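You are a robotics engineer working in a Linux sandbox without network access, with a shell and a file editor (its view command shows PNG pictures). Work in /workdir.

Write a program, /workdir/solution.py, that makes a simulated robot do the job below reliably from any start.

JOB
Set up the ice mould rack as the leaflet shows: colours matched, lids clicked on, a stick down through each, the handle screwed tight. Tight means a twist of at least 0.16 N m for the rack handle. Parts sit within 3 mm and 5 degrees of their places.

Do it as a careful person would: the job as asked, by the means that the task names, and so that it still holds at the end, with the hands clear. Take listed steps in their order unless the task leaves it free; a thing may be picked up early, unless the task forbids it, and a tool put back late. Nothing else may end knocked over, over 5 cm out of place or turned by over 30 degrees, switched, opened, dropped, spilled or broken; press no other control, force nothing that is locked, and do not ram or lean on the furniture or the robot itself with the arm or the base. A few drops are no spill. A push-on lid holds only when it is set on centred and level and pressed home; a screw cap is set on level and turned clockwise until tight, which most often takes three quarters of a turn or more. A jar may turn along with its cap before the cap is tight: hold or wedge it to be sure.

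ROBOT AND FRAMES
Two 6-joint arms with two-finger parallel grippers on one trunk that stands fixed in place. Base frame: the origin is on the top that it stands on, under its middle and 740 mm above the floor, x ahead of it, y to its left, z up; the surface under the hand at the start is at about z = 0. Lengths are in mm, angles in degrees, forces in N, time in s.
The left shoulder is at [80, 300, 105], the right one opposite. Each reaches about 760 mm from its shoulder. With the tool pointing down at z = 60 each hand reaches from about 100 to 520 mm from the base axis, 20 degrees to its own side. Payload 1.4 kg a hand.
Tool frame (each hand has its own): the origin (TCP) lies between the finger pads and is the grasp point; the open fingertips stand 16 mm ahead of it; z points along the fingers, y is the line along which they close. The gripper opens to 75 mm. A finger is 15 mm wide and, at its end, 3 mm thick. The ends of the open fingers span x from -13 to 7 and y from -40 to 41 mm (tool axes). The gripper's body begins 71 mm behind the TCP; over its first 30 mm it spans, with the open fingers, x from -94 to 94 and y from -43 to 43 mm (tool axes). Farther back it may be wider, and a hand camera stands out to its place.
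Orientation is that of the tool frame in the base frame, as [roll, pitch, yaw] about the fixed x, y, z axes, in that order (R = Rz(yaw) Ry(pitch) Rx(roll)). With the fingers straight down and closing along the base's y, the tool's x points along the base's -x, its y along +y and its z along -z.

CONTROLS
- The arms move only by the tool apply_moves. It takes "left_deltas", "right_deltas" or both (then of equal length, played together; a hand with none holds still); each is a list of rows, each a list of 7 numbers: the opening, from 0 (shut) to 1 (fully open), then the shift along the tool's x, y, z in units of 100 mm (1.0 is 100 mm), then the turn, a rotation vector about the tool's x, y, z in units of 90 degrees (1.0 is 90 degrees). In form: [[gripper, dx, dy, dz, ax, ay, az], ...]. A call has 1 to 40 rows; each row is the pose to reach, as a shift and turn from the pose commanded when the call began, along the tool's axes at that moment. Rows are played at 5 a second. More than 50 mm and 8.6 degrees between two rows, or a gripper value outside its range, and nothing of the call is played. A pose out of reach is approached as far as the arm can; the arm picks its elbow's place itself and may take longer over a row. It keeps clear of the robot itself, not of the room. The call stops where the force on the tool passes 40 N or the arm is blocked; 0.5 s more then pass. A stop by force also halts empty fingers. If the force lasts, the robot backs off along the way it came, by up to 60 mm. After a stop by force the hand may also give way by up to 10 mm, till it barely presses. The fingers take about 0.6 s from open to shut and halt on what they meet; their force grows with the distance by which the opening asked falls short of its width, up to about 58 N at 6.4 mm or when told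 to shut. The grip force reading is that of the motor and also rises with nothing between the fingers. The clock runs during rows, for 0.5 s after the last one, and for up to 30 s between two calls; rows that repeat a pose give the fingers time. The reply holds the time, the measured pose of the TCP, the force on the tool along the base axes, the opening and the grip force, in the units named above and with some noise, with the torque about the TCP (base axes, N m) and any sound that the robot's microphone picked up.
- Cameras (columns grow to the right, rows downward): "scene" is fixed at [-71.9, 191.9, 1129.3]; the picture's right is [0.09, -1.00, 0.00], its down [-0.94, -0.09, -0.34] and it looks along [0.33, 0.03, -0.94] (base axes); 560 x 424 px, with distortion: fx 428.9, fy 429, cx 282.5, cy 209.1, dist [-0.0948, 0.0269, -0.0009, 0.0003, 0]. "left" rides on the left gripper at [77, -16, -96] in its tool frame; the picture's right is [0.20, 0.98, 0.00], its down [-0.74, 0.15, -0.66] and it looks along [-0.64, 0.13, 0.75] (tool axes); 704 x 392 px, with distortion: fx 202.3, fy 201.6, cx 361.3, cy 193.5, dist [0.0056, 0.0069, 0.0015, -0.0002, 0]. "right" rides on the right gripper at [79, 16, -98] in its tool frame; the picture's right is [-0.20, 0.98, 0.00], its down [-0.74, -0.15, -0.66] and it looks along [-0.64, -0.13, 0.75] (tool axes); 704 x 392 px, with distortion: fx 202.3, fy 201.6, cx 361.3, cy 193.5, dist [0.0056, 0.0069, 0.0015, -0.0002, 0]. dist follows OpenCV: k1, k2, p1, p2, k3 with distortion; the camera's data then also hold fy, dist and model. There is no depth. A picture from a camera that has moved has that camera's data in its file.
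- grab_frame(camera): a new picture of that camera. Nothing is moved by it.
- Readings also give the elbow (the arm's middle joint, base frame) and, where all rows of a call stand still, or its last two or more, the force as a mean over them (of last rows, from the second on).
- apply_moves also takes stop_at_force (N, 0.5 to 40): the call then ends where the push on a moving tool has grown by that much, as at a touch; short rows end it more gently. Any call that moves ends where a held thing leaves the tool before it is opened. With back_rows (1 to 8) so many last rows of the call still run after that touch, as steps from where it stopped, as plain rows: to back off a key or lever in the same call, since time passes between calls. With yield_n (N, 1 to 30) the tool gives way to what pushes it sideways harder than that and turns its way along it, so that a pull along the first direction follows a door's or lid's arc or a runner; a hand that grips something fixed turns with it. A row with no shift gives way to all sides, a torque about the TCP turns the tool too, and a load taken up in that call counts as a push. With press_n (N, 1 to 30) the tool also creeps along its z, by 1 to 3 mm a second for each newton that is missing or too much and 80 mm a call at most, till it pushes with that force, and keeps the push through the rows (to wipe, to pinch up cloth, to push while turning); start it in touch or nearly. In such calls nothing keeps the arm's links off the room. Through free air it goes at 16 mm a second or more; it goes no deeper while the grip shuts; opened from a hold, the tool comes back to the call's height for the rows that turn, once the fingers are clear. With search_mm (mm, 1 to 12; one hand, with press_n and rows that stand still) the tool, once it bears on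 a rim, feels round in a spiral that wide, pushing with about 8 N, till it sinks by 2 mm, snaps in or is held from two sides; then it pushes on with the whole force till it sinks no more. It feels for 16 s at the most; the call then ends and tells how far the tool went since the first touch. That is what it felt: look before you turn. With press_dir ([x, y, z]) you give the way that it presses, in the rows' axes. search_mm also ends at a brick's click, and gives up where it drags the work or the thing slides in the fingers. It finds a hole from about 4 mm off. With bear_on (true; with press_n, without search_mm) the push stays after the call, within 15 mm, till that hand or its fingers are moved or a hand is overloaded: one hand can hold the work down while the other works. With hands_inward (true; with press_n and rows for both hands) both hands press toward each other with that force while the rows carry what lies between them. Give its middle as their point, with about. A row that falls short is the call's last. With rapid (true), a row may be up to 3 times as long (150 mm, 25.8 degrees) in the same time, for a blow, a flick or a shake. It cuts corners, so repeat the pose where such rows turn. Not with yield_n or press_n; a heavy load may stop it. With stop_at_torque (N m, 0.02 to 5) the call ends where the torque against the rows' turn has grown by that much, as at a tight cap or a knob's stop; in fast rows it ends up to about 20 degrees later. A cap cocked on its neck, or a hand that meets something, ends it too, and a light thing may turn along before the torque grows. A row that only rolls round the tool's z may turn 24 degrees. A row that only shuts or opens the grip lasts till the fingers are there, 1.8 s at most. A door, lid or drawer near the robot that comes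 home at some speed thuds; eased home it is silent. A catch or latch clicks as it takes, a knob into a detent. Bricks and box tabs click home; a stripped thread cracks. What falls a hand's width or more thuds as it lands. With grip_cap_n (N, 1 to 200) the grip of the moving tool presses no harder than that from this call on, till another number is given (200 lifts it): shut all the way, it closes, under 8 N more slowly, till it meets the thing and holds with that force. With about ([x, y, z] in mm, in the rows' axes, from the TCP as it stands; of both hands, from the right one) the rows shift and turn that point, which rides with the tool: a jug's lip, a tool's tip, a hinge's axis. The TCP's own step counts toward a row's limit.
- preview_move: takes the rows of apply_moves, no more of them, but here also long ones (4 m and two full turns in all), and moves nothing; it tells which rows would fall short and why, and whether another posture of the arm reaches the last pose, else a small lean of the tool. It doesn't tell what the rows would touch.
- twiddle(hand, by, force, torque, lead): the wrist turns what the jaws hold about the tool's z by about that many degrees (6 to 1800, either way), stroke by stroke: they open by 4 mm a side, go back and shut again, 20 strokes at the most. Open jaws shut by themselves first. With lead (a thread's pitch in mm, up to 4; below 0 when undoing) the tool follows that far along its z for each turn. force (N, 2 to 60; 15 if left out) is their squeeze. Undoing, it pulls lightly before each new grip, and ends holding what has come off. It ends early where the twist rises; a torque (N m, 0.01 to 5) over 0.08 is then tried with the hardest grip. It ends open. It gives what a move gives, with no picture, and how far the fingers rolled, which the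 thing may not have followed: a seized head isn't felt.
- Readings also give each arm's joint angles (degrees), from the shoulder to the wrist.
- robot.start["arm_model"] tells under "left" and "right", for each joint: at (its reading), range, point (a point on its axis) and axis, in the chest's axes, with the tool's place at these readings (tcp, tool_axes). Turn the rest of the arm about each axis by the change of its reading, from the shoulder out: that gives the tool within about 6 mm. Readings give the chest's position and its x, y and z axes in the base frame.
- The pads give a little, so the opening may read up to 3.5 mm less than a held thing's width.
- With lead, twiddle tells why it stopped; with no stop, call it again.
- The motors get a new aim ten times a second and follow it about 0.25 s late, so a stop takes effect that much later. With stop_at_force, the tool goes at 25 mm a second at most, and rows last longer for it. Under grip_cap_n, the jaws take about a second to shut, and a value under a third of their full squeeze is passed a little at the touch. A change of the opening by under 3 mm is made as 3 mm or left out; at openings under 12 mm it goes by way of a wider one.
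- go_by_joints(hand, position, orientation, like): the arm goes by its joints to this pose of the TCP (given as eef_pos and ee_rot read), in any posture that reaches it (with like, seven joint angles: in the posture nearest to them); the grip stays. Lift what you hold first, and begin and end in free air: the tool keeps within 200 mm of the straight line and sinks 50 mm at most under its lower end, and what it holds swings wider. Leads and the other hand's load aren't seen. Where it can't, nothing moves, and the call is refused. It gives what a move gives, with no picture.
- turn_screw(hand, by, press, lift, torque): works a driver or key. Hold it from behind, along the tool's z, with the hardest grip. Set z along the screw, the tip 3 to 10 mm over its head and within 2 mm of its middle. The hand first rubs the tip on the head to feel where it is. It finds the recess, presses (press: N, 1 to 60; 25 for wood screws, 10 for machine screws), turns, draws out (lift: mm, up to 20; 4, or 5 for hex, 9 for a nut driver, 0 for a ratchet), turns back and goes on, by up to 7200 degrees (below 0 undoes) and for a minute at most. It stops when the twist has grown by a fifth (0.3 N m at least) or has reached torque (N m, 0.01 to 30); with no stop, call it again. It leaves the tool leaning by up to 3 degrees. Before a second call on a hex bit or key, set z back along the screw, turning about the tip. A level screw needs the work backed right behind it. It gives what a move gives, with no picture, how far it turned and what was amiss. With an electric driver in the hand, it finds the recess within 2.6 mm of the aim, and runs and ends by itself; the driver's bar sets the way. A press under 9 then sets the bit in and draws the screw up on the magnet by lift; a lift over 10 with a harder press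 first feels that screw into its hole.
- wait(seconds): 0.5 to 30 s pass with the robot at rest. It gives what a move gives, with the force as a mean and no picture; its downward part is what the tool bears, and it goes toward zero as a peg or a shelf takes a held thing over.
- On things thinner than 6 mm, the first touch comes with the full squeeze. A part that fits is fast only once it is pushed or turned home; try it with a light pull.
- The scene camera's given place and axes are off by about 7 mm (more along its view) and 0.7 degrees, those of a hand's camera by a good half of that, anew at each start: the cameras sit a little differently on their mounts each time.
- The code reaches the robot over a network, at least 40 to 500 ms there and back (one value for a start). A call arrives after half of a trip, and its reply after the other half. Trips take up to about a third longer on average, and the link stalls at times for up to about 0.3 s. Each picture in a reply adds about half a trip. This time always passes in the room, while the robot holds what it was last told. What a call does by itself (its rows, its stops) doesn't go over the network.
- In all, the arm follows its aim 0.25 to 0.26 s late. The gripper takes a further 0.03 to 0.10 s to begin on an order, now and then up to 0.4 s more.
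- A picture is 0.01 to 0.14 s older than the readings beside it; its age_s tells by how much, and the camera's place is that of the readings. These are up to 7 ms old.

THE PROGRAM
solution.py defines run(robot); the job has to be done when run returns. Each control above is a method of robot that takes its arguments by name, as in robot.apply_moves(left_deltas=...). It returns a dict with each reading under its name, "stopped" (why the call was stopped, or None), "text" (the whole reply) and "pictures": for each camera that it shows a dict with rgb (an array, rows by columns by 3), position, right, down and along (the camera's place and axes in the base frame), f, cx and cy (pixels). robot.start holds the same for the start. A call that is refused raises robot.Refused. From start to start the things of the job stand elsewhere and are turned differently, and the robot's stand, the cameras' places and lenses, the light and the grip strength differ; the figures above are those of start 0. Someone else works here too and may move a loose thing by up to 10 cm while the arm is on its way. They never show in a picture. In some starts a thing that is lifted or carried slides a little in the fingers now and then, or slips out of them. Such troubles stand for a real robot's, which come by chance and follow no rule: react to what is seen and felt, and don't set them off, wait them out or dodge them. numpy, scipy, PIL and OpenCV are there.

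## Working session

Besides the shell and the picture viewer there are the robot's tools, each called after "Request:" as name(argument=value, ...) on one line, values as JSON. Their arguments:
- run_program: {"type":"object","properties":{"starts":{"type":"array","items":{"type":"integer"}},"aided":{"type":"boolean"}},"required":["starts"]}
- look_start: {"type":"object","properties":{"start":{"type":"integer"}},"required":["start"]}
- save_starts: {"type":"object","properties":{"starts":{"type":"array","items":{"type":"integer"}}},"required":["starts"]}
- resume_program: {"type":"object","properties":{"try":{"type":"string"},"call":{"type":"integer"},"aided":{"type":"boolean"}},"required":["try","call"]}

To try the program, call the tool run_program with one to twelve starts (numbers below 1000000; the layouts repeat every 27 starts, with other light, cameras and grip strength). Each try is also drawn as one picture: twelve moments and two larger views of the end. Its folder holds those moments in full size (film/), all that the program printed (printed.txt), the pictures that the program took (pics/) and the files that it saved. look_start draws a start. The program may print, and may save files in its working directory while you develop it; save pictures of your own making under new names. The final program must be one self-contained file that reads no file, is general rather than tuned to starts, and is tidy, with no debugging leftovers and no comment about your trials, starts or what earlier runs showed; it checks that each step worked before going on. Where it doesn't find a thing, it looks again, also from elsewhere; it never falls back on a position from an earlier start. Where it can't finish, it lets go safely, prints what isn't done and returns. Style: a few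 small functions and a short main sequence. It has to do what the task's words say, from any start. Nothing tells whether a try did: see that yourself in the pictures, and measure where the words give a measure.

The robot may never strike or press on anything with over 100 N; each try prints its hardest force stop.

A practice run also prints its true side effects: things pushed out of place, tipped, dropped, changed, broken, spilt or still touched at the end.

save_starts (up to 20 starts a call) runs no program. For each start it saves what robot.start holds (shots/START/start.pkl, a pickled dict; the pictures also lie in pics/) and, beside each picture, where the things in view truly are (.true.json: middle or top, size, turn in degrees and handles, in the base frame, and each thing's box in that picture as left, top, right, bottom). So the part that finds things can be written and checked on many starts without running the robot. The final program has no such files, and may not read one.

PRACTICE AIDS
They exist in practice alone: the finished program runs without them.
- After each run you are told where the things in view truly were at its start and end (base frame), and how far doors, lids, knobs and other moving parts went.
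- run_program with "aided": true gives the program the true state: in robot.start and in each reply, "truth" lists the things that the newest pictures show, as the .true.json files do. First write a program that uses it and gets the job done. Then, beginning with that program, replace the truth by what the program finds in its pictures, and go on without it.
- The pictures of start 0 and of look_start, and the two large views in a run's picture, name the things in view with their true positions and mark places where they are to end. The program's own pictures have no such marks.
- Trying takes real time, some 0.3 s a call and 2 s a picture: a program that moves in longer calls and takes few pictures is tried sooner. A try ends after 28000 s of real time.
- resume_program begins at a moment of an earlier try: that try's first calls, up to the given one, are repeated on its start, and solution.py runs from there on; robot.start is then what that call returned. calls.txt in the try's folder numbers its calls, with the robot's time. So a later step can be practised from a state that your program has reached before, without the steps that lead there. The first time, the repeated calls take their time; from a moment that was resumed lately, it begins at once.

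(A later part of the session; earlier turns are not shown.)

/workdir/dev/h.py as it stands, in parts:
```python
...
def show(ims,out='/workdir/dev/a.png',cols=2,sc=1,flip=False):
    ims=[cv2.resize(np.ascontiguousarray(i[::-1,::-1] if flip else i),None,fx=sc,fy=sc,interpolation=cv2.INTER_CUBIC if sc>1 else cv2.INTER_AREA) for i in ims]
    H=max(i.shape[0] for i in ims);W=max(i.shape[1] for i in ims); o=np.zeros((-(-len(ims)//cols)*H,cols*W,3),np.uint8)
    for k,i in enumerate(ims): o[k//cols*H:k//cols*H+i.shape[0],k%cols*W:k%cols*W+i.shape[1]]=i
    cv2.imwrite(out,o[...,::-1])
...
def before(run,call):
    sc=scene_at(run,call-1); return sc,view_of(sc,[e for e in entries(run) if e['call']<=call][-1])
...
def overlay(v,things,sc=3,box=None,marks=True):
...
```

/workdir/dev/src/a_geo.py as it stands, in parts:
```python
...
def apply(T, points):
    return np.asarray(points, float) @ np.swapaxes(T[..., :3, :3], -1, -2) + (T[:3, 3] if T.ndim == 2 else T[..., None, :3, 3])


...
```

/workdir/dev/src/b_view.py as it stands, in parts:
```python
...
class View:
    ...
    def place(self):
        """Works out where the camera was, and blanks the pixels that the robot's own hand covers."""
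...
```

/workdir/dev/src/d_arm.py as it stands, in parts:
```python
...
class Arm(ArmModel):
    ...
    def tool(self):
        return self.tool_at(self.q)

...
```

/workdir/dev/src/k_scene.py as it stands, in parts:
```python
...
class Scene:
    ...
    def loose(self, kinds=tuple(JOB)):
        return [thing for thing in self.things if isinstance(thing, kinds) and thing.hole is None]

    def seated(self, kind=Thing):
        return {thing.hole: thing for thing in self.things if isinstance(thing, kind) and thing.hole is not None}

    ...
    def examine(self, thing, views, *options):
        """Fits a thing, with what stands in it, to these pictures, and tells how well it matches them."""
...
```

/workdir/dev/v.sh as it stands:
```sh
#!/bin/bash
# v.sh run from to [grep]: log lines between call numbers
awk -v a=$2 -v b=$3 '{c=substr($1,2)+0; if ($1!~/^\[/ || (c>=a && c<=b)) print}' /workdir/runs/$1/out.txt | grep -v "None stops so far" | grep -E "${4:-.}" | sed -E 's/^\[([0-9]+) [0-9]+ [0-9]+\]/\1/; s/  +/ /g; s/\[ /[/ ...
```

```bash
cd /workdir/dev; cat src/b_view.py
```

```text
# ---------------------------------------------------------------- pictures

PURPLE, ORANGE, GREEN, STEEL, PALE = range(5)
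COLOURS = ("purple ", "orange ", "green ", "", "")


def balanced(rgb, casts):
    """A picture with its grain smoothed and the camera's colour cast taken out, which is told by the greys in its pictures so far."""
    rgb = cv2.GaussianBlur(np.float32(rgb), (0, 0), 0.65)
    some = rgb[::3, ::3].reshape(-1, 3)
    greys = some[(some.min(1) > 0.68 * some.max(1)) & (some.max(1) < 245) & (some.max(1) > 40)]
    casts.append(np.median(greys / greys.mean(1, keepdims=True), 0) if len(greys) > 200 else np.ones(3))
    cast = np.median(casts, 0)
    return np.uint8(np.clip(rgb / (1 + (cast - 1) * ramp(rgb.max(-1, keepdims=True), 250, 210)) + 0.5, 0, 255))


def brightness(rgb):
    return rgb.mean(-1)


def chroma(rgb):
    return np.ptp(rgb, axis=-1)


def greyness(rgb):
    return ramp(chroma(rgb) / (rgb.max(-1) + 15), 0.32, 0.15)


def warmth(rgb):
    return (rgb[..., 0] - rgb[..., 2]) / np.interp(rgb[..., 1], [0, 30, 70, 130, 255], [25, 45, 70, 90, 90])


def yellowness(rgb):
    """About 0.5 for the table's wood, and 0.7 for that of the boards and sticks."""
    return (rgb[..., 1] - rgb[..., 2]) / np.maximum(rgb[..., 0] - rgb[..., 2], 1)


def hue(rgb, colour):
    """How near the hue is to purple, orange or green, from 0 to 1, however pale it is."""
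    r, g, b = np.moveaxis(rgb, -1, 0)
    floor = 3 + 0.04 * g
    if colour == PURPLE:
        return ramp(b - g, floor, 2.5 * floor) * ramp(r - g, -0.1 * floor, floor) * ramp((b - g) / (abs(r - g) + 4), 0.45, 0.7)
    if colour == ORANGE:
        return ramp(r - b, 2 * floor, 4 * floor) * ramp(r - g, -floor, 0) * ramp(g - b, 0, floor)
    return ramp(g - b, floor, 3 * floor) * ramp(g - r, 0.1 * floor, floor)


def camera_pose(picture):
    u, _, v = np.linalg.svd(np.c_[picture["right"], picture["down"], picture["along"]])
    return pose(u @ v, picture["position"])


class View:
    """A hand camera's picture, with the joint angles and the opening that were read for it."""

    TABLE = grid(range(20, 500, 8), range(-300, 500, 8), [0])

    def __init__(self, picture, arm):
        self.arm, self.q, self.width = arm, arm.q.copy(), arm.width
        self.focal, self.centre = np.array([picture["f"], picture["fy"]]), np.array([picture["cx"], picture["cy"]])
        self.dist = np.array(picture["dist"], float)
        self.pixels = cv2.cvtColor(balanced(picture["rgb"], arm.casts), cv2.COLOR_RGB2RGBA)
        self.place()
        table = warmth(self.at(self.TABLE))
        arm.wood = np.r_[arm.wood, table[table > 0.45]][-20000:]
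        self.wood = np.median(arm.wood)

    def place(self):
        """Works out where the camera was, and blanks the pixels that the robot's own hand covers."""
        self.tool = self.arm.tool_at(self.q)
        self.camera = self.tool @ self.arm.mount()
        self.eye = self.camera[:3, 3]
        mask = np.full(self.pixels.shape[:2], 255, np.uint8)
        for corners in hand_pieces(self.width):
            uv = self.project(apply(self.tool, corners))
            cv2.fillConvexPoly(mask, cv2.convexHull(np.int32(uv[np.isfinite(uv[:, 0])])), 0)
        self.pixels[..., 3] = cv2.erode(mask, np.ones((5, 5)))

    def project(self, points):
        p = (np.asarray(points, float) - self.eye) @ self.camera[:3, :3]
        depth = np.where(p[..., 2] > 0.3 * np.linalg.norm(p, axis=-1), p[..., 2], np.nan)
        x, y, (k1, k2, p1, p2, k3) = p[..., 0] / depth, p[..., 1] / depth, self.dist
        r = x * x + y * y
        grow = 1 + r * (k1 + r * (k2 + r * k3))
        bent = [x * grow + 2 * p1 * x * y + p2 * (r + 2 * x * x), y * grow + p1 * (r + 2 * y * y) + 2 * p2 * x * y]
        return np.stack(bent, -1) * self.focal + self.centre

    def on_level(self, uv, z):
        """Where the ray through a pixel meets the height z."""
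        flat = cv2.undistortPoints(((uv - self.centre) / self.focal).reshape(1, 1, 2), np.eye(3), self.dist)
        ray = self.camera[:3, :3] @ np.r_[flat[0, 0], 1]
        return self.eye + ray * (z - self.eye[2]) / min(ray[2], -1e-3)

    def scale(self, point):
        """Pixels per millimetre at a point."""
        return self.focal[0] / max((point - self.eye) @ self.camera[:3, 2], 20)

    def colours(self, uv=None):
        """The colours at pixel places of any shape, or all of them; NaN outside the picture and on the hand."""
        found = self.pixels
        if uv is not None:
            flat = np.clip(np.nan_to_num(uv, nan=-9), -9, 9999).reshape(-1, 2).astype(np.float32)
            found = cv2.remap(found, np.resize(flat, (len(flat) // 512 + 1, 512, 2)), None, cv2.INTER_LINEAR)
            found = found.reshape(-1, 4)[:len(flat)].reshape(*uv.shape[:-1], 4)
        return np.where(found[..., 3:] > 250, np.float32(found[..., :3]), np.float32("nan"))

    def at(self, points):
        return self.colours(self.project(points))

    def woodiness(self, rgb):
        yellow = yellowness(rgb)
        return ramp(yellow, 0.3, 0.4) * ramp(yellow, 1.2, 1) * ramp(warmth(rgb) / self.wood, 1.55, 1.3) * ramp(greyness(rgb), 1, 0.45)

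    def tint(self, rgb, colour):
        """How well colours fit a part, from 0 to 1; orange has to stand out from the wood of the table."""
        if colour == PURPLE:
            r, g, b = np.moveaxis(rgb, -1, 0)
            return ramp((b - g + 0.2 * (r - g)) / (g + 15), 0.06, 0.2) * ramp((r - g) / (g + 15), 0.03, 0.15)
        if colour == ORANGE:
            return hue(rgb, ORANGE) * ramp(warmth(rgb) / self.wood, 1.25, 1.55)
        if colour == PALE:
            return self.woodiness(rgb) * ramp(yellowness(rgb), 0.55, 0.62)
        return hue(rgb, GREEN) if colour == GREEN else greyness(rgb)


def edge_marks(view, points, uv, normal, reach, feature=None, sign=None, half=None):
    """Looks across an outline, reach pixels to each side, for a step. Gives marks (point, pixel found, normal) and the steps' heights.

    With a sign, only steps count where the feature falls (1) or rises (-1) along the normal.
    With half, it looks for a strip that is twice so many pixels wide."""
    steps = np.arange(-reach - 1, reach + 1.01, 0.5)

    def falls(uv):
        profile = view.colours(uv[:, None] + normal[:, None] * steps[:, None])
        profile = feature(profile) if feature else profile
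        fall = profile[:, :-2] - profile[:, 2:]
        return np.linalg.norm(fall, axis=-1) if sign is None else np.maximum(fall * sign, 0)
    fall = falls(uv) if half is None else np.sqrt(falls(uv - normal * half) * falls(uv + normal * half))
    seen, fall, steps = np.isfinite(fall).all(1), np.nan_to_num(fall), steps[1:-1]
    best = (fall * (1 - 0.4 * (steps / (reach + 1)) ** 2)).argmax(1)
    height = fall[np.arange(len(best)), best]
    weight = np.maximum(fall - 0.4 * height[:, None], 0) * (abs(steps - steps[best, None]) <= 1.5)
    offset = (weight * steps).sum(1) / (weight.sum(1) + 1e-9)
    return np.c_[points, uv + normal * offset[:, None], normal], np.where(seen, height, np.nan)


def outline(view, place, corners, count=48):
    """Points along the outline of a convex shape: in its own axes, as pixels, and the outward normals there."""
    uv = view.project(apply(place, corners))
    if not np.isfinite(uv).all():
        return np.zeros((0, 3)), np.zeros((0, 2)), np.zeros((0, 2))
    hull = cv2.convexHull(uv.astype(np.float32), returnPoints=False)[:, 0]
    ahead = np.roll(hull, -1)
    lengths = np.linalg.norm(uv[ahead] - uv[hull], axis=1)
    at = (np.arange(count) + 0.5) * lengths.sum() / count
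    side = np.searchsorted(lengths.cumsum(), at)
    back = ((lengths.cumsum()[side] - at) / lengths[side])[:, None]
    points = corners[hull[side]] * back + corners[ahead[side]] * (1 - back)
    return points, view.project(apply(place, points)), unit(uv[ahead[side]] - uv[hull[side]])[:, ::-1] * [1, -1]


def line(view, place, points, direction):
    """Like an outline, for points on straight lines that run in this direction."""
    uv = view.project(apply(place, points))
    return points, uv, unit(view.project(apply(place, points + direction)) - uv)[:, ::-1] * [1, -1]


def misses(view, marks, place):
    """How many pixels each mark lies off the thing's outline."""
    return ((view.project(apply(place, marks[:, :3])) - marks[:, 3:5]) * marks[:, 5:7]).sum(1)


def solve(residuals, spread, scale=1.0, start=None, rounds=4):
    """Robust least squares for small corrections whose likely size is known."""
    spread = np.asarray(spread, float)
    x = np.zeros(len(spread)) if start is None else np.array(start, float)
    for _ in range(rounds):
        miss = residuals(x)
        slope = np.nan_to_num([(residuals(x + step) - miss) / 1e-4 for step in 1e-4 * np.diag(spread)]) / scale
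        miss, move = np.nan_to_num(miss) / scale, np.zeros(len(x))
        for _ in range(4):
            weighted = slope / (1 + (miss + move @ slope) ** 2)
            move = -np.linalg.solve(weighted @ slope.T + np.eye(len(x)), weighted @ miss + x / spread)
        x = x + move * spread
    return x
```

```bash
cd /workdir/dev; cat > t80.py <<'E'
from h import *
run=sys.argv[1]; ims=[]
for call in map(int,sys.argv[2:]):
    sc,v=before(run,call)
    st=v.part; arm=sc.arms[v.e['hand']=='right']; 
    held=arm.held
    if held is not None: held.place=v.tool@v.grip; st=held
    else:
        st=min(sc.loose(Stick),key=lambda s:np.linalg.norm(s.middle-v.tool[:3,3])); arm.held=st; st.place=v.tool@v.grip
    s0=sc.examine(sc.rack,[v],[3,3,.01,.01,.01,.7],(4,3,2))
    s1=sc.examine(st,[v],st.slip,(8,5,3,2),v.tool)
    hole,lid=min(sc.seated(Lid).items(),key=lambda kv:np.linalg.norm((kv[1].middle-st.middle)[:2]))
    s2=sc.examine(lid,[v],[1.5,1.5,.3,1,1,.01],(4,3,2))
    print(call,hole,s0,s1,s2,'foot',st.place[:3,3],'slot',apply(lid.place,25*Z),'eye',v.eye,'tool',v.tool[:3,3])
    ims.append(overlay(v,[st,lid],3,(st.place[:3,3]+10*Z,220,200)))
show(ims,cols=2)
E
python3 t80.py 032_start138 649 662 675 621
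```

```text
649 2 0.703921076597018 0.9523809523809523 0.8528920594286463 foot [339.75 148.43 106.63] slot [338.7  147.24  93.66] eye [324.34 267.96 216.76] tool [340.68 149.93 173.71]
662 5 0.7009044473258719 0.42857142857142855 0.8358766288086599 foot [244.63  70.03 105.94] slot [246.49  71.27  93.75] eye [229.64 187.94 212.94] tool [245.85  69.07 172.18]
675 5 0.7069458449627818 0.42857142857142855 0.8709414894438601 foot [247.43  71.18 105.9 ] slot [245.57  71.36  93.9 ] eye [232.74 191.38 211.93] tool [248.67  71.97 172.67]
621 1 0.6837060841024603 1.0 0.8553724225555952 foot [246.14 223.41 107.46] slot [245.73 224.05  93.58] eye [230.65 320.21 243.49] tool [246.17 225.9  160.32]
```

View /workdir/dev/a.png

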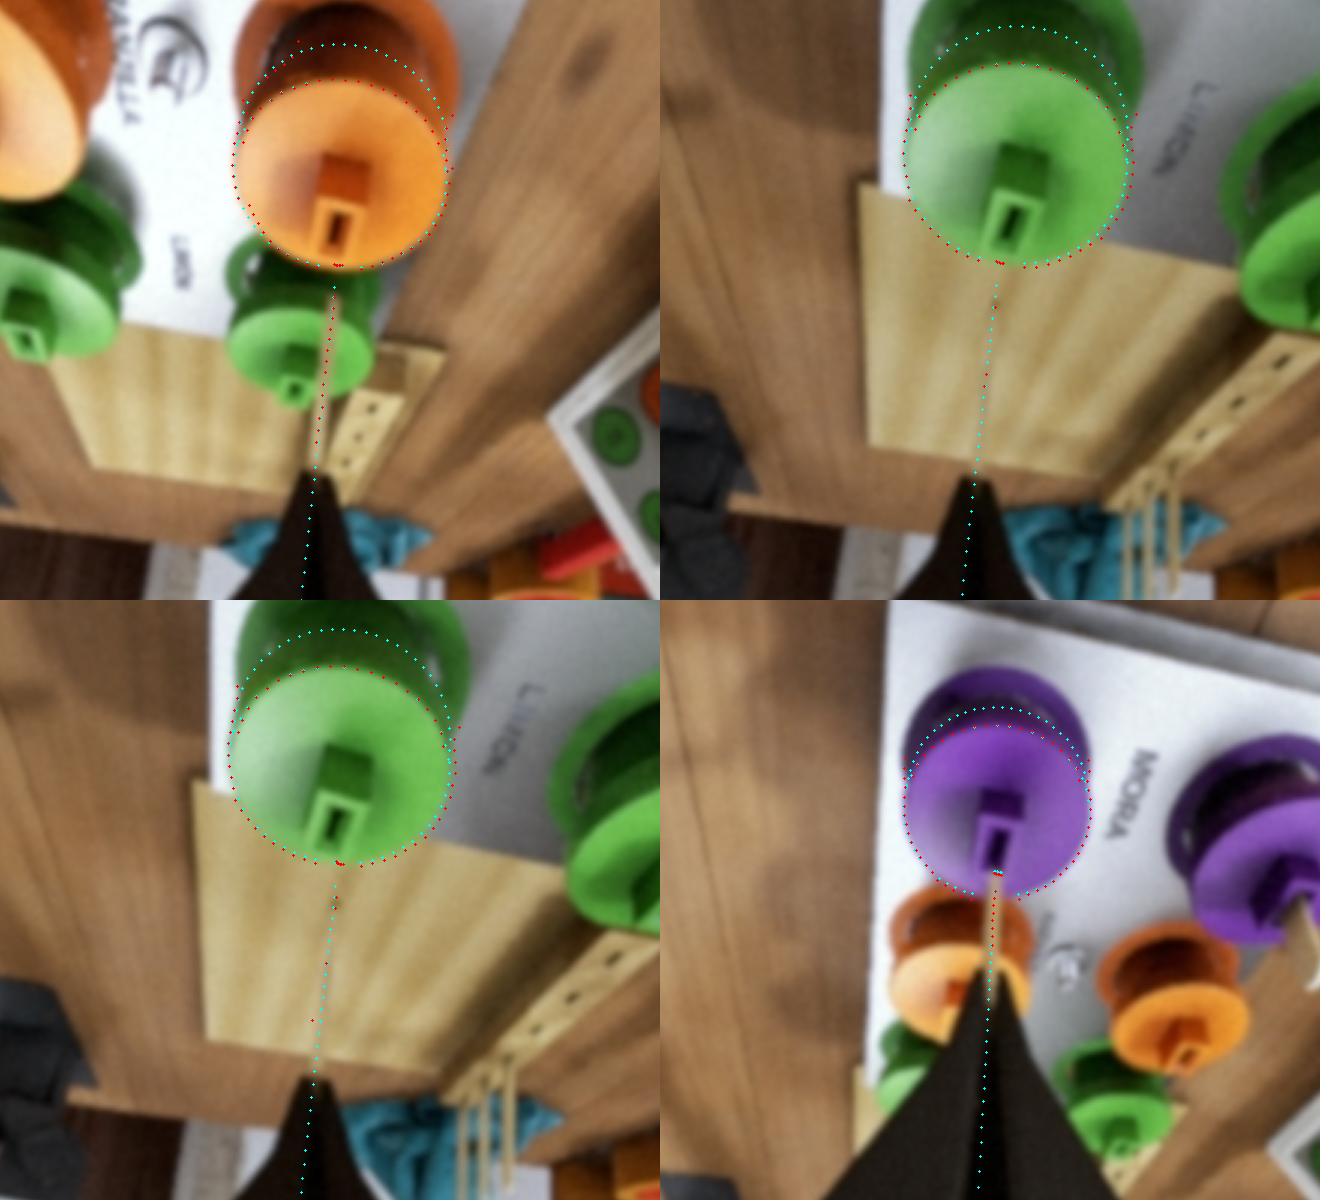

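```bash
cd /workdir/dev; for s in 133 134 135 136 139 141 142; do echo "== $s"; W=150 ./v.sh 032_start$s 0 9999 "stick|slot|slid|landed|left tool|LOST" | awk '/choose stick/{c=$0} /deliver stick/{d=$0} /truly/{t=$0} /TROUBLE|LOST|left|slid [1-9]/{print c; print t; print}' | cut -c1-150 | uniq; done
```

```text
== 133
423 choose stick [396. 4. 65.] 0.00 left 17 3

423 choose stick [396. 4. 65.] 0.00 left 17 3
425 choose stick [396.1 2.6 65. ] 0.47 left 17 3

425 choose stick [396.1 2.6 65. ] 0.47 left 17 3
454 choose stick [396. 76.1 65. ] 0.00 left 21 0
440 truly [245.6 248.6 162.5] mould [245, 251, 41] y170 t0 | stick [244, 249, 162] y-89 t2
454 choose stick [396. 76.1 65. ] 0.00 left 21 0
456 choose stick [394.3 74.3 65. ] 0.23 left 21 0
440 truly [245.6 248.6 162.5] mould [245, 251, 41] y170 t0 | stick [244, 249, 162] y-89 t2
456 choose stick [394.3 74.3 65. ] 0.23 left 21 0
486 choose stick [395.2 -32.4 65. ] 0.01 left 13 5
470 truly [337.5 328.6 162.9] stick [337, 328, 162] y90 t1 | mould [336, 327, 41] y-168 t0 | lid [336, 327, 81] y90 t0
486 choose stick [395.2 -32.4 65. ] 0.01 left 13 5
489 choose stick [396.5 -33. 65. ] 0.57 left 13 5
470 truly [337.5 328.6 162.9] stick [337, 328, 162] y90 t1 | mould [336, 327, 41] y-168 t0 | lid [336, 327, 81] y90 t0
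489 choose stick [396.5 -33. 65. ] 0.57 left 13 5
516 choose stick [395.8 41.2 65. ] 0.01 left 65 1
502 truly [247.9 174.1 161.4] stick [246, 174, 160] y-90 t4 | mould [245, 175, 41] y78 t0
516 choose stick [395.8 41.2 65. ] 0.01 left 65 1
518 choose stick [392.6 38.5 65. ] 0.24 left 65 1
502 truly [247.9 174.1 161.4] stick [246, 174, 160] y-90 t4 | mould [245, 175, 41] y78 t0
518 choose stick [392.6 38.5 65. ] 0.24 left 65 1
542 choose stick [393.4 -68.5 65. ] 0.01 left 12 2
528 truly [243.8 325.3 164.1] mould [244, 326, 41] y-113 t0 | stick [242, 326, 164] y-90 t1 | lid [244, 326, 81] y90 t0
542 choose stick [393.4 -68.5 65. ] 0.01 left 12 2
544 choose stick [393.9 -70. 65. ] 0.86 left 12 2
528 truly [243.8 325.3 164.1] mould [244, 326, 41] y-113 t0 | stick [242, 326, 164] y-90 t1 | lid [244, 326, 81] y90 t0
544 choose stick [393.9 -70. 65. ] 0.86 left 12 2
572 choose stick [393.1 -104.8 65. ] 0.01 left 9 4
555 truly [337.3 251.4 162.1] mould [337, 250, 41] y153 t0 | stick [335, 253, 162] y-90 t2 | lid [337, 250, 81] y-90 t0
572 choose stick [393.1 -104.8 65. ] 0.01 left 9 4
574 choose stick [390.4 -106. 65. ] 0.57 left 9 4
555 truly [337.3 251.4 162.1] mould [337, 250, 41] y153 t0 | stick [335, 253, 162] y-90 t2 | lid [337, 250, 81] y-90 t0
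574 choose stick [390.4 -106. 65. ] 0.57 left 9 4
585 truly [336.2 172.9 161.2] mould [336, 173, 41] y-105 t0 | stick [334, 173, 160] y-90 t3
592 TROUBLE the stick did not go in
574 choose stick [390.4 -106. 65. ] 0.57 left 9 4
597 truly [337.6 173.4 161.8] mould [336, 173, 41] y-105 t0 | stick [335, 178, 164] y-90 t3
603 TROUBLE the stick did not go in
574 choose stick [390.4 -106. 65. ] 0.57 left 9 4
608 truly [339.4 173.8 161.9] mould [336, 173, 41] y-105 t0 | stick [337, 177, 163] y-90 t3
616 TROUBLE the stick did not go in
574 choose stick [390.4 -106. 65. ] 0.57 left 9 4
621 truly [337.6 174. 162.7] mould [336, 173, 41] y-105 t0 | stick [335, 177, 164] y-90 t3
627 TROUBLE the stick did not go in
== 134
426 choose stick [393. 73. 65.] 0.00 left 17 0

426 choose stick [393. 73. 65.] 0.00 left 17 0
428 choose stick [393. 76.1 65. ] 0.39 left 21 0

428 choose stick [393. 76.1 65. ] 0.39 left 21 0
453 choose stick [393.9 3.4 65. ] 0.00 left 16 1
439 truly [336.4 326. 162.4] stick [336, 326, 162] y90 t2 | mould [337, 325, 41] y-104 t0 | lid [337, 325, 81] y90 t0
453 choose stick [393.9 3.4 65. ] 0.00 left 16 1
455 choose stick [390.8 3.1 65. ] 0.40 left 16 3
439 truly [336.4 326. 162.4] stick [336, 326, 162] y90 t2 | mould [337, 325, 41] y-104 t0 | lid [337, 325, 81] y90 t0
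455 choose stick [390.8 3.1 65. ] 0.40 left 16 3
484 choose stick [391.9 -31.6 65. ] 0.01 left 13 5
470 truly [244. 250.6 163.6] mould [244, 250, 41] y-142 t0 | stick [244, 250, 163] y-90 t2
484 choose stick [391.9 -31.6 65. ] 0.01 left 13 5
486 choose stick [391.2 -33.4 65. ] 0.24 left 13 5
470 truly [244. 250.6 163.6] mould [244, 250, 41] y-142 t0 | stick [244, 250, 163] y-90 t2
486 choose stick [391.2 -33.4 65. ] 0.24 left 13 5
513 choose stick [392. 40.8 65. ] 0.01 left 65 1
498 truly [246.1 174.5 163.5] stick [246, 173, 162] y-90 t0 | mould [244, 174, 41] y-149 t0
513 choose stick [392. 40.8 65. ] 0.01 left 65 1
515 choose stick [388.6 39.2 65. ] 0.53 left 65 1
498 truly [246.1 174.5 163.5] stick [246, 173, 162] y-90 t0 | mould [244, 174, 41] y-149 t0
515 choose stick [388.6 39.2 65. ] 0.53 left 65 1
549 choose stick [389.5 -68.9 65. ] 0.01 left 12 2
528 truly [244.2 327.9 162.4] mould [244, 326, 41] y-113 t0 | stick [244, 328, 161] y-90 t2 | lid [244, 326, 81] y90 t0
549 choose stick [389.5 -68.9 65. ] 0.01 left 12 2
552 choose stick [389.4 -70.7 65. ] 0.59 left 12 2
528 truly [244.2 327.9 162.4] mould [244, 326, 41] y-113 t0 | stick [244, 328, 161] y-90 t2 | lid [244, 326, 81] y90 t0
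552 choose stick [389.4 -70.7 65. ] 0.59 left 12 2
582 choose stick [386.2 -106.7 65. ] 0.01 left 9 4
567 truly [334.7 249.3 163.1] mould [337, 251, 41] y-157 t0 | stick [334, 251, 165] y-90 t4 | lid [337, 251, 81] y-90 t0
582 choose stick [386.2 -106.7 65. ] 0.01 left 9 4
584 choose stick [386.7 -107.9 65. ] 0.11 left 9 4
567 truly [334.7 249.3 163.1] mould [337, 251, 41] y-157 t0 | stick [334, 251, 165] y-90 t4 | lid [337, 251, 81] y-90 t0
584 choose stick [386.7 -107.9 65. ] 0.11 left 9 4
596 truly [335.5 175.8 163.4] mould [338, 174, 41] y45 t0 | stick [336, 172, 166] y-89 t1
602 TROUBLE the stick did not go in
584 choose stick [386.7 -107.9 65. ] 0.11 left 9 4
607 truly [334. 174.8 161.9] mould [337, 174, 41] y45 t0 | stick [335, 166, 166] y-89 t5
619 TROUBLE the stick did not go in
584 choose stick [386.7 -107.9 65. ] 0.11 left 9 4
624 truly [336.9 176.6 163.7] mould [337, 174, 41] y46 t0 | stick [338, 161, 166] y-90 t6
635 TROUBLE the stick did not go in
== 135
445 choose stick [393. 37. 65.] 0.00 left 16 0

445 choose stick [393. 37. 65.] 0.00 left 16 0
447 choose stick [393.5 39. 65. ] 0.62 left 16 0

447 choose stick [393.5 39. 65. ] 0.62 left 16 0
457 truly [341.8 334. 162.3] mould [343, 335, 41] y-87 t0 | stick [342, 333, 161] y91 t1 | lid [343, 335, 81] y91 t0
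464 TROUBLE the stick did not go in
483 choose stick [392.5 74.4 65. ] 0.00 left 65 2
469 truly [252.1 177.5 162.5] stick [253, 175, 156] y-89 t2 | mould [253, 180, 41] y73 t0
483 choose stick [392.5 74.4 65. ] 0.00 left 65 2
485 choose stick [390.6 75.6 65. ] 0.58 left 65 2
469 truly [252.1 177.5 162.5] stick [253, 175, 156] y-89 t2 | mould [253, 180, 41] y73 t0
485 choose stick [390.6 75.6 65. ] 0.58 left 65 2
512 choose stick [391.3 -105.6 65. ] 0.01 left 55 4
498 truly [343.9 259.4 162.8] stick [346, 259, 162] y-89 t1 | mould [344, 258, 41] y88 t0
512 choose stick [391.3 -105.6 65. ] 0.01 left 55 4
514 choose stick [390.8 -106.9 65. ] 1.29 left 55 4
498 truly [343.9 259.4 162.8] stick [346, 259, 162] y-89 t1 | mould [344, 258, 41] y88 t0
514 choose stick [390.8 -106.9 65. ] 1.29 left 55 4
544 choose stick [388.3 0.9 65. ] 0.01 left 16 3
529 truly [342.6 183. 164. ] mould [345, 184, 41] y132 t0 | stick [343, 184, 163] y-89 t2
544 choose stick [388.3 0.9 65. ] 0.01 left 16 3
546 choose stick [389.2 1.3 65. ] 0.62 left 63 1
529 truly [342.6 183. 164. ] mould [345, 184, 41] y132 t0 | stick [343, 184, 163] y-89 t2
546 choose stick [389.2 1.3 65. ] 0.62 left 63 1
570 choose stick [389.2 -33.8 65. ] 0.01 left 59 3
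556 truly [250.1 332.8 164.1] mould [250, 334, 41] y-157 t0 | stick [250, 333, 163] y-89 t1 | lid [250, 334, 81] y-89 t0
570 choose stick [389.2 -33.8 65. ] 0.01 left 59 3
572 choose stick [390. -34.2 65. ] 1.16 left 59 3
556 truly [250.1 332.8 164.1] mould [250, 334, 41] y-157 t0 | stick [250, 333, 163] y-89 t1 | lid [250, 334, 81] y-89 t0
572 choose stick [390. -34.2 65. ] 1.16 left 59 3
601 choose stick [388.4 -70.3 65. ] 0.01 left 57 0
585 truly [253.2 254.8 160.7] mould [253, 258, 41] y-42 t0 | stick [255, 255, 159] y-89 t3 | lid [253, 258, 81] y-89 t0
601 choose stick [388.4 -70.3 65. ] 0.01 left 57 0
604 choose stick [389.2 -71.3 65. ] 0.90 left 57 0
585 truly [253.2 254.8 160.7] mould [253, 258, 41] y-42 t0 | stick [255, 255, 159] y-89 t3 | lid [253, 258, 81] y-89 t0
604 choose stick [389.2 -71.3 65. ] 0.90 left 57 0
== 136
589 choose stick [393. 37. 65.] 0.00 left 16 0

589 choose stick [393. 37. 65.] 0.00 left 16 0
591 choose stick [389.4 38.9 65. ] 0.69 left 16 0

591 choose stick [389.4 38.9 65. ] 0.69 left 16 0
617 choose stick [389.7 4.1 65. ] 0.00 left 16 3
602 truly [341.2 315.4 163. ] mould [343, 315, 41] y-131 t0 | stick [341, 312, 163] y89 t1 | lid [343, 315, 81] y89 t0
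617 choose stick [389.7 4.1 65. ] 0.00 left 16 3
620 choose stick [387.7 3.7 65. ] 0.59 left 16 3
602 truly [341.2 315.4 163. ] mould [343, 315, 41] y-131 t0 | stick [341, 312, 163] y89 t1 | lid [343, 315, 81] y89 t0
620 choose stick [387.7 3.7 65. ] 0.59 left 16 3
650 choose stick [387.7 80.1 65. ] 0.01 left 65 1
634 truly [249.2 239.6 162.9] stick [250, 236, 161] y-90 t3 | mould [251, 238, 41] y-179 t0
650 choose stick [387.7 80.1 65. ] 0.01 left 65 1
652 choose stick [384.6 77.1 65. ] 0.41 left 65 1
634 truly [249.2 239.6 162.9] stick [250, 236, 161] y-90 t3 | mould [251, 238, 41] y-179 t0
652 choose stick [384.6 77.1 65. ] 0.41 left 65 1
680 choose stick [386. -31.2 65. ] 0.01 left 13 4
666 truly [249.7 317.3 164.2] stick [251, 315, 163] y-90 t2 | mould [251, 314, 41] y-81 t0 | lid [251, 314, 81] y89 t0
680 choose stick [386. -31.2 65. ] 0.01 left 13 4
682 choose stick [385.3 -31.2 65. ] 0.69 left 13 4
666 truly [249.7 317.3 164.2] stick [251, 315, 163] y-90 t2 | mould [251, 314, 41] y-81 t0 | lid [251, 314, 81] y89 t0
682 choose stick [385.3 -31.2 65. ] 0.69 left 13 4
714 choose stick [385.8 -66. 65. ] 0.01 left 12 2
697 truly [336.1 163.2 159.1] stick [338, 164, 159] y-90 t2 | mould [342, 163, 41] y134 t0
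714 choose stick [385.8 -66. 65. ] 0.01 left 12 2
716 choose stick [383.2 -66.8 65. ] 0.51 left 12 2
697 truly [336.1 163.2 159.1] stick [338, 164, 159] y-90 t2 | mould [342, 163, 41] y134 t0
716 choose stick [383.2 -66.8 65. ] 0.51 left 12 2
729 truly [339.4 239.8 162.8] mould [343, 239, 41] y100 t0 | stick [340, 239, 163] y-90 t3 | lid [343, 239, 81] y90 t0
736 TROUBLE the stick did not go in
756 choose stick [379.6 -101.3 65. ] 0.01 left 8 2
741 truly [246.2 162.7 161.9] mould [249, 162, 41] y-30 t0 | stick [247, 159, 160] y-90 t3
756 choose stick [379.6 -101.3 65. ] 0.01 left 8 2
758 choose stick [378.5 -103.6 65. ] 0.50 left 8 2
741 truly [246.2 162.7 161.9] mould [249, 162, 41] y-30 t0 | stick [247, 159, 160] y-90 t3
758 choose stick [378.5 -103.6 65. ] 0.50 left 8 2
== 139
526 choose stick [393. 25. 65.] 0.00 left 17 0

526 choose stick [393. 25. 65.] 0.00 left 17 0
528 choose stick [394.5 26.4 65. ] 0.46 left 17 0

528 choose stick [394.5 26.4 65. ] 0.46 left 17 0
553 choose stick [395.2 -9.8 65. ] 0.00 left 17 4
538 truly [336. 275. 161.7] stick [335, 276, 160] y-90 t1 | mould [337, 276, 41] y144 t0 | lid [337, 276, 81] y-89 t0
553 choose stick [395.2 -9.8 65. ] 0.00 left 17 4
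555 choose stick [390.7 -10.1 65. ] 0.03 left 16 1
538 truly [336. 275. 161.7] stick [335, 276, 160] y-90 t1 | mould [337, 276, 41] y144 t0 | lid [337, 276, 81] y-89 t0
555 choose stick [390.7 -10.1 65. ] 0.03 left 16 1
586 choose stick [393.2 -46.3 65. ] 0.01 left 13 3
570 truly [244. 273. 160.3] mould [245, 275, 41] y-135 t0 | stick [243, 275, 159] y-89 t0 | lid [245, 275, 81] y-88 t0
586 choose stick [393.2 -46.3 65. ] 0.01 left 13 3
588 choose stick [390.4 -46.2 65. ] 0.48 left 13 2
570 truly [244. 273. 160.3] mould [245, 275, 41] y-135 t0 | stick [243, 275, 159] y-89 t0 | lid [245, 275, 81] y-88 t0
588 choose stick [390.4 -46.2 65. ] 0.48 left 13 2
617 choose stick [390.8 -81.4 65. ] 0.01 left 13 3
601 truly [335.7 198.5 164.4] mould [337, 199, 41] y-15 t0 | stick [335, 200, 164] y-89 t1 | lid [337, 199, 81] y-89 t0
617 choose stick [390.8 -81.4 65. ] 0.01 left 13 3
619 choose stick [389.6 -82.6 65. ] 0.61 left 13 3
601 truly [335.7 198.5 164.4] mould [337, 199, 41] y-15 t0 | stick [335, 200, 164] y-89 t1 | lid [337, 199, 81] y-89 t0
619 choose stick [389.6 -82.6 65. ] 0.61 left 13 3
648 choose stick [390.5 -116.8 65. ] 0.01 left 9 4
632 truly [242.6 198.8 163.5] mould [245, 200, 41] y180 t0 | stick [242, 199, 159] y-88 t2
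648 choose stick [390.5 -116.8 65. ] 0.01 left 9 4
650 choose stick [387.4 -117.5 65. ] 0.97 left 9 4
632 truly [242.6 198.8 163.5] mould [245, 200, 41] y180 t0 | stick [242, 199, 159] y-88 t2
650 choose stick [387.4 -117.5 65. ] 0.97 left 9 4
684 choose stick [384.4 -153.2 65. ] 0.04 right 13 5
694 truly [243.4 123. 164.3] mould [244, 123, 41] y76 t0 | stick [244, 124, 161] y-90 t1
698 TROUBLE the stick did not go in
== 141
591 choose stick [391.6 -403.2 65. ] 0.70 right 9 0
602 truly [328.9 32.5 165. ] mould [331, 31, 41] y-108 t0 | stick [328, 38, 165] y93 t3 | lid [331, 31, 81] y93 t0
610 TROUBLE the stick did not go in
== 142
435 choose stick [393. -62. 65.] 0.00 left 13 0

435 choose stick [393. -62. 65.] 0.00 left 13 0
437 choose stick [391.3 -61.4 65. ] 0.58 left 13 0

437 choose stick [391.3 -61.4 65. ] 0.58 left 13 0
449 truly [336.1 224.5 162.5] mould [336, 226, 41] y-32 t0 | stick [335, 225, 162] y-89 t2 | lid [336, 226, 81] y90 t0
457 TROUBLE the stick did not go in
476 choose stick [392.9 -23.7 65. ] 0.00 left 13 1
462 truly [241.4 74.6 160.7] stick [242, 76, 158] y-90 t3 | mould [243, 75, 41] y-14 t0
476 choose stick [392.9 -23.7 65. ] 0.00 left 13 1
478 choose stick [391.4 -22.4 65. ] 0.23 left 13 1
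462 truly [241.4 74.6 160.7] stick [242, 76, 158] y-90 t3 | mould [243, 75, 41] y-14 t0
478 choose stick [391.4 -22.4 65. ] 0.23 left 13 1
508 choose stick [388.3 -94.3 65. ] 0.01 left 9 0
492 truly [244. 225.4 162.5] mould [244, 225, 41] y-125 t0 | stick [243, 225, 161] y-89 t2 | lid [244, 225, 81] y-91 t0
508 choose stick [388.3 -94.3 65. ] 0.01 left 9 0
510 choose stick [389.3 -96.4 65. ] 0.75 left 9 0
492 truly [244. 225.4 162.5] mould [244, 225, 41] y-125 t0 | stick [243, 225, 161] y-89 t2 | lid [244, 225, 81] y-91 t0
510 choose stick [389.3 -96.4 65. ] 0.75 left 9 0
538 choose stick [389.4 -129.2 65. ] 0.01 left 5 2
523 truly [335.9 226.6 161.1] mould [337, 226, 41] y-32 t0 | stick [336, 226, 160] y-89 t4 | lid [337, 226, 81] y90 t0
538 choose stick [389.4 -129.2 65. ] 0.01 left 5 2
540 choose stick [389. -132.1 65. ] 0.79 left 5 2
523 truly [335.9 226.6 161.1] mould [337, 226, 41] y-32 t0 | stick [336, 226, 160] y-89 t4 | lid [337, 226, 81] y90 t0
540 choose stick [389. -132.1 65. ] 0.79 left 5 2
568 choose stick [389. -202.4 65. ] 0.49 right 9 3
578 truly [242.5 151.7 165.8] mould [245, 150, 41] y-150 t0 | stick [245, 157, 163] y-90 t2
584 TROUBLE the stick did not go in
568 choose stick [389. -202.4 65. ] 0.49 right 9 3
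589 truly [241.9 150.7 162.5] mould [245, 150, 41] y-150 t0 | stick [244, 153, 163] y-90 t4
594 TROUBLE the stick did not go in
568 choose stick [389. -202.4 65. ] 0.49 right 9 3
599 truly [242.4 150.8 165.5] mould [245, 150, 41] y-150 t0 | stick [243, 153, 167] y-91 t4
608 TROUBLE the stick did not go in
568 choose stick [389. -202.4 65. ] 0.49 right 9 3
613 truly [244.8 151.5 161.9] mould [245, 150, 41] y-150 t0 | stick [247, 152, 169] y-91 t7
621 TROUBLE the stick did not go in
645 choose stick [388.9 -168.5 65. ] 0.13 right 9 4
655 truly [334.4 75.3 163.4] mould [336, 74, 41] y-63 t0 | stick [335, 77, 161] y-90 t3
690 LOST handle [281.3 -49.5 59. ]
```

```bash
cd /workdir/runs; grep -H -iE "held thing|LOST|thud" 02[6-9]*/out.txt 03*/out.txt 2>/dev/null | sed -E 's/\/out.txt:/ /; s/  +/ /g' | cut -c1-190 | head -50; cat /workdir/dev/src/g_find.py
```

```text
026_start118 [325 615 52] >> apply_moves stopped in row 10 (left hand): the held thing left the tool; the commanded pose is now the measured one stopped in row 10 (left hand): the held thing
026_start118 [325 615 52] TROUBLE stopped in row 10 (left hand): the held thing left the tool; the commanded pose is now the measured one
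026_start118 [326 616 52] LOST orange lid [241.9 482. 99.3]
026_start118 [413 783 60] >> apply_moves stopped in row 4 (left hand): the held thing left the tool; the commanded pose is now the measured one stopped in row 4 (left hand): the held thing l
026_start119 [348 601 54] >> apply_moves stopped in row 18 (left hand): the held thing left the tool; the commanded pose is now the measured one heard: thud | stopped in row 18 (left hand): 
026_start119 [348 601 54] TROUBLE stopped in row 18 (left hand): the held thing left the tool; the commanded pose is now the measured one
026_start119 [349 602 55] LOST green lid [263.8 411.5 165.5]
026_start119 [404 700 62] >> apply_moves stopped in row 20 (left hand): the held thing left the tool; the commanded pose is now the measured one stopped in row 20 (left hand): the held thing
026_start119 [404 700 62] TROUBLE stopped in row 20 (left hand): the held thing left the tool; the commanded pose is now the measured one
026_start119 [405 702 62] LOST green lid [241. 446.1 161.7]
030_start121 [89 190 22] >> apply_moves stopped in row 5 (left hand): the held thing left the tool; the commanded pose is now the measured one stopped in row 5 (left hand): the held thing le
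030_start121 [89 190 22] TROUBLE stopped in row 5 (left hand): the held thing left the tool; the commanded pose is now the measured one
030_start121 [90 191 22] LOST green mould [255.2 420.1 142.1]
030_start122 [207 340 37] >> apply_moves stopped in row 7 (left hand): the held thing left the tool; the commanded pose is now the measured one stopped in row 7 (left hand): the held thing l
030_start122 [207 340 37] TROUBLE stopped in row 7 (left hand): the held thing left the tool; the commanded pose is now the measured one
030_start129 [577 903 63] >> apply_moves stopped in row 2 (left hand): the held thing left the tool; the commanded pose is now the measured one the left tool went since the first touch: [-2.
030_start129 [579 906 63] LOST stick [228.4 176.5 166.1]
030_start131 [577 920 56] >> apply_moves stopped in row 39 (left hand): the held thing left the tool; the commanded pose is now the measured one heard: thud | stopped in row 39 (left hand): 
030_start131 [577 920 56] TROUBLE stopped in row 39 (left hand): the held thing left the tool; the commanded pose is now the measured one
030_start131 [578 921 56] LOST handle [185.8 -35.9 162.9]
032_start139 [232 340 43] >> apply_moves stopped in row 3 (left hand): the held thing left the tool; the commanded pose is now the measured one stopped in row 3 (left hand): the held thing l
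032_start139 [232 340 43] TROUBLE stopped in row 3 (left hand): the held thing left the tool; the commanded pose is now the measured one
032_start139 [731 1036 85] >> apply_moves stopped in row 3 (left hand): the held thing left the tool; the commanded pose is now the measured one stopped in row 3 (left hand): the held thing 
032_start139 [731 1036 85] TROUBLE stopped in row 3 (left hand): the held thing left the tool; the commanded pose is now the measured one
032_start139 [1046 1475 105] >> apply_moves stopped in row 1 (left hand): the held thing left the tool; the commanded pose is now the measured one stopped in row 1 (left hand): the held thin
032_start141 [524 942 58] >> apply_moves None heard: thud
032_start142 [689 955 69] >> apply_moves stopped in row 7 (left hand): the held thing left the tool; the commanded pose is now the measured one stopped in row 7 (left hand): the held thing l
032_start142 [689 955 69] TROUBLE stopped in row 7 (left hand): the held thing left the tool; the commanded pose is now the measured one
032_start142 [690 956 69] LOST handle [281.3 -49.5 59. ]


# ---------------------------------------------------------------- finding things

def search_rack(view, tops):
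    """The likeliest rack pose in a picture and its score; tops is the height of what each hole holds, or 0."""
    cell = 4
    radius = np.hypot(*np.mgrid[-11:12, -11:12]) * cell
    table = grid(range(20, 620, cell), range(-420, 580, cell), [0])[:, :, 0]
    above = {z: view.at(table + (z or Rack.centre) * Z) for z in {0, *tops}}
    bare = np.array([(0, 38, 0), (0, -38, 0), (0, 105, 0), (0, -105, 0), (74, 38, 0), (74, -38, 0), (-74, 38, 0), (-74, -38, 0)])

    def match(z, colour):
        inside, around = (radius <= 27, radius > 33) if z else ((radius >= 22) & (radius <= 32), radius > 38)
        found = np.float32(np.nan_to_num(view.tint(above[z], colour) if z else hue(above[z], colour)))
        return cv2.GaussianBlur(cv2.filter2D(found, -1, inside / inside.sum() - around / around.sum()), (0, 0), 1)

    maps = [match(z, colour) for z, colour in zip(tops, Rack.hole_colours)]
    maps += [cv2.GaussianBlur(np.nan_to_num(2 * greyness(above[0]) - 1), (0, 0), 1.5)] * len(bare)
    best = (-9, None)
    for yaw in range(-45, 46, 3):
        steps = np.round(apply(level_pose(0, 0, yaw), np.r_[Rack.holes, bare])[:, :2] / cell).astype(int)
        each = np.array([np.roll(found, -step, (0, 1)) for found, step in zip(maps, steps)])
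        score = each[:6].mean(0) + np.maximum(each[0:6:2], each[1:6:2]).min(0) + 0.4 * each[6:].mean(0)
        at = np.unravel_index(score.argmax(), score.shape)
        best = max(best, (score[at], level_pose(*table[at][:2], yaw)), key=lambda found: found[0])
    return best


def sight_rack(view, place, slop):
    """The empty rack's pose as one picture shows it when the camera's aim may be off by slop degrees, or None."""
    probes = np.array([Rack.holes[:, None] + circle(radius, n=20) for radius in (27, 34, 18)]).reshape(-1, 3)
    for step, count in ((1.2, int(slop / 1.2)), (0.4, 2)):
        turns = [rot([a * step, b * step, 0]) for a in range(-count, count + 1) for b in range(-count, count + 1)]
        places = view.camera @ pose(turns) @ inv(view.camera) @ place
        seen = view.at(apply(places, probes)).reshape(len(places), 3, 3, -1, 3)
        place = places[(sum(np.nansum(hue(seen[:, :, colour], colour), -1) for colour in range(3)) @ [1, -0.5, -0.5]).argmax()]
    rack = Rack(place)
    rack.refit([view], [20, 20, 20, 5, 5, 5], (6, 5, 4, 3, 2, 2))
    marks = rack.marks(view, rack.place, 2)[0]
    marks = marks[abs(misses(view, marks, rack.place)) < 0.8]
    return rack.place if len(marks) > 130 and len(np.unique(np.round(marks[:, 1] / 76))) == 3 else None


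def search_holder(views, slots):
    """The likeliest pose of the holder that has sticks at these slots: pale strips that stand out, and dark marks at the other slots."""
    cell = 3
    table = grid(range(150, 560, cell), range(-500, 500, cell), [0])[:, :, 0]
    strips, dark, seen = np.zeros((3, *table.shape[:2]))
    for view in views:
        near = np.linalg.norm(table - view.eye, axis=-1) < 520
        aside = 9 * unit(np.cross(table[near] - view.eye, Z))
        for z in (75, 95, 112):
            middle, *flanks = (view.at(table[near] + z * Z + side * aside) for side in (0, -1, 1))
            contrast = np.min([np.linalg.norm(middle - flank, axis=-1) for flank in flanks], 0)
            strips[near] += np.nan_to_num(view.tint(middle, PALE) * ramp(contrast, 10, 40))
            seen[near] += np.isfinite(contrast)
        middle, *around = (view.at(table[near] + (BOARD + Holder.centre) * Z + step) for step in (0, 7 * X, -7 * X, 12 * Y, -12 * Y))
        dark[near] += np.nan_to_num(3 * ramp(brightness(middle) / (brightness(np.array(around)).min(0) + 1), 0.9, 0.6) * view.tint(np.mean(around, 0), PALE))
    votes = [cv2.GaussianBlur((strips if abs(slot - np.array(slots)).min() < 9 else dark) / (seen + 6), (0, 0), 0.7) for slot in Holder.slots]
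    best = (-1, None)
    for yaw in range(50, 131):
        steps = np.round(np.outer(Holder.slots, spin(Z, yaw)[:2, 0]) / cell).astype(int)
        score = sum(np.roll(found, -step, (0, 1)) for found, step in zip(votes, steps)) * (1 - abs(yaw - 90) / 1000)
        at = np.unravel_index(score.argmax(), score.shape)
        best = max(best, (score[at], level_pose(*table[at][:2], yaw, BOARD)), key=lambda found: found[0])
    return best[1]


def blobs(view, colour):
    """Patches as big as a part of this colour (for steel, as the handle's knob): middle, spot on the table, and share of wood round each."""
    rgb = view.colours()
    mask = np.uint8(view.tint(rgb, colour) > 0.5)
    if colour == STEEL:
        mask = cv2.morphologyEx(mask * (brightness(rgb) < 0.6 * np.nanmedian(brightness(rgb))), cv2.MORPH_CLOSE, np.ones((5, 5)))
        mask = cv2.morphologyEx(mask, cv2.MORPH_OPEN, np.ones((5, 5)))
    _, _, stats, centres = cv2.connectedComponentsWithStats(mask, connectivity=4)
    low, high = (250, 4000) if colour == STEEL else (400, 12000)
    for centre, (_, _, width, height, area) in zip(centres[1:], stats[1:]):
        spot = view.on_level(centre, 25) if area > 50 else 9999 * X
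        if -120 < spot[0] < 660 and abs(spot[1]) < 820 and low < area / view.scale(spot) ** 2 < high:
            around = view.woodiness(view.colours(centre + circle(0.6, n=24)[:, :2] * (width + 8, height + 8)))
            yield centre, spot, np.nansum(around) / max(np.isfinite(around).sum(), 8)


def guesses(view, colour, centre, floor):
    """The parts and poses that might explain a blob, on a floor of this height."""
    if colour == STEEL:
        knob = view.on_level(centre, floor + 15)
        handles = [Handle.lying(STEEL, knob, yaw, 88) for yaw in range(0, 360, 3)]
        return [handles[np.nan_to_num(Handle.rod_scores(view, np.array([handle.place for handle in handles]))).argmax()]]
    poses = [(Lid, 12, 0, 0), (Mould, 37, 0, 0)] + [(Mould, 21, yaw, 85) for yaw in range(0, 360, 30)]
    poses += [(Mould, 32, yaw, 55) for yaw in range(0, 360, 60)]
    return [kind.lying(colour, view.on_level(centre, floor + z), yaw, tilt) for kind, z, yaw, tilt in poses]


def nearest_views(views, point, count):
    showing = [view for view in views if np.isfinite(view.at(point + circle(22, n=6))[:, 0]).sum() >= 4]
    return sorted(showing, key=lambda view: np.linalg.norm(view.eye - point))[:count]


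def explain(views, view, parts, others):
    """Those of the guesses that look best in one picture, fitted to the nearest ones, each with its score."""
    ranked = sorted(((part.colouring(view) or 0, n) for n, part in enumerate(parts)), reverse=True)
    for part in [parts[n] for rank, (colouring, n) in enumerate(ranked) if colouring > 0.3 and (rank < 2 or parts[n].tilt < 1)]:
        near, part.others = nearest_views(views, part.middle, 4), others
        if np.median([part.colouring(other) or 0 for other in near + [view]]) > 0.15:
            part.refit(near)
            yield part.likeness(near) or 0, part


def find_parts(views, colours, others, wanted):
    """The moulds, lids and handles of these colours that the pictures show on the table at wanted spots, the surest first."""
    found = []
    for colour in colours:
        seen = [(view, centre, spot) for view in views for centre, spot, wood in blobs(view, colour) if wood > 0.25 and wanted(spot)]
        for view, centre, spot in sorted(seen, key=lambda blob: np.linalg.norm(blob[0].eye - blob[2])):
            sure = [part.middle for score, part in found if part.colour == colour and score > 0.7]
            if not any(np.linalg.norm(view.project(point) - centre) < 22 * view.scale(spot) for point in sure):
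                found += explain(views, view, guesses(view, colour, centre, BOARD / 2), others)
    kept = []
    for score, part in sorted(found, key=lambda one: -one[0]):
        if score > 0.3 and 2 < part.middle[2] < 55 and all(np.linalg.norm((part.middle - other.middle)[:2]) > 38 for other in kept):
            part.score = score
            kept.append(part)
    return kept
```

```bash
cd /workdir/dev; W=230 ./v.sh 032_start139 226 240 | grep -v " fed"; echo; W=230 ./v.sh 032_start139 724 738| grep -v " fed"; echo; W=230 ./v.sh 032_start139 1040 1050| grep -v " fed"
```

```text
226 check green mould [161.8 389.6 26.6] 82.56 0.79
226 choose green mould [161.8 389.6 26.6] 82.56 left 14 None
228 hover green mould [-0.8 -1.1 0.4 -0.8 0.4 0. ] 0.89
231 shut 44.60 45 [-2.3 1.1 -2.9 -0.5 -0.6 0.3] [-0.1 -0.4 -0.8]
232 >> apply_moves stopped in row 3 (left hand): the held thing left the tool; the commanded pose is now the measured one stopped in row 3 (left hand): the held thing left the tool; the commanded pose is now the measured one
232 TROUBLE stopped in row 3 (left hand): the held thing left the tool; the commanded pose is now the measured one
233 recover 36.10 20.20
234 wide 0.00 0 [-13. -0. 0.5 -0. -32.7 0.1]
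234 in hand [-1.8 -0.6 -0.9 0.3 -0. -0.8] 0.00
234 deliver green mould None [-58.8 44.6 64.1 61.3 -22.8 -17.3]
238 touch down green mould [276.9 -155.2 25.5] [-0.8 -2.7 -4.8 0.3 -0.6 0.2] [0.3 -0.9 0. ]

724 check handle [413.2 205.2 8. ] 87.51 0.74
724 choose handle [408.9 206.6 15.7] 84.80 left 5 None
726 hover handle [0.5 -4.6 -3.1 -1.3 -0.2 0.1] 0.68
730 shut 30.80 31 [-1.1 -0.5 -1.8 0.3 0.1 -0.3] [1.3 0. 2.2]
731 >> apply_moves stopped in row 3 (left hand): the held thing left the tool; the commanded pose is now the measured one stopped in row 3 (left hand): the held thing left the tool; the commanded pose is now the measured one
731 TROUBLE stopped in row 3 (left hand): the held thing left the tool; the commanded pose is now the measured one
732 recover 1.00 1.00
733 wide 0 0 [4.4 0.8 -0.8 -0.1 6. 0.2]
733 in hand [1.7 -0.5 0.2 0.2 0. 0.3] 0
733 deliver handle None [42.2 15.9 110.6 73.3 -10.3 98.9]
737 touch down handle [288.1 373.2 14.8] [0.5 -1.7 -1.4 -0. -0.1 -0.4] [0. 0. 0.2]

1042 turn 1458 0.21 1.17 [3.2 -2.7 0.8] [0.4 -1.7 6.6] 27.60
1046 >> apply_moves stopped in row 1 (left hand): the held thing left the tool; the commanded pose is now the measured one stopped in row 1 (left hand): the held thing left the tool; the commanded pose is now the measured one
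```

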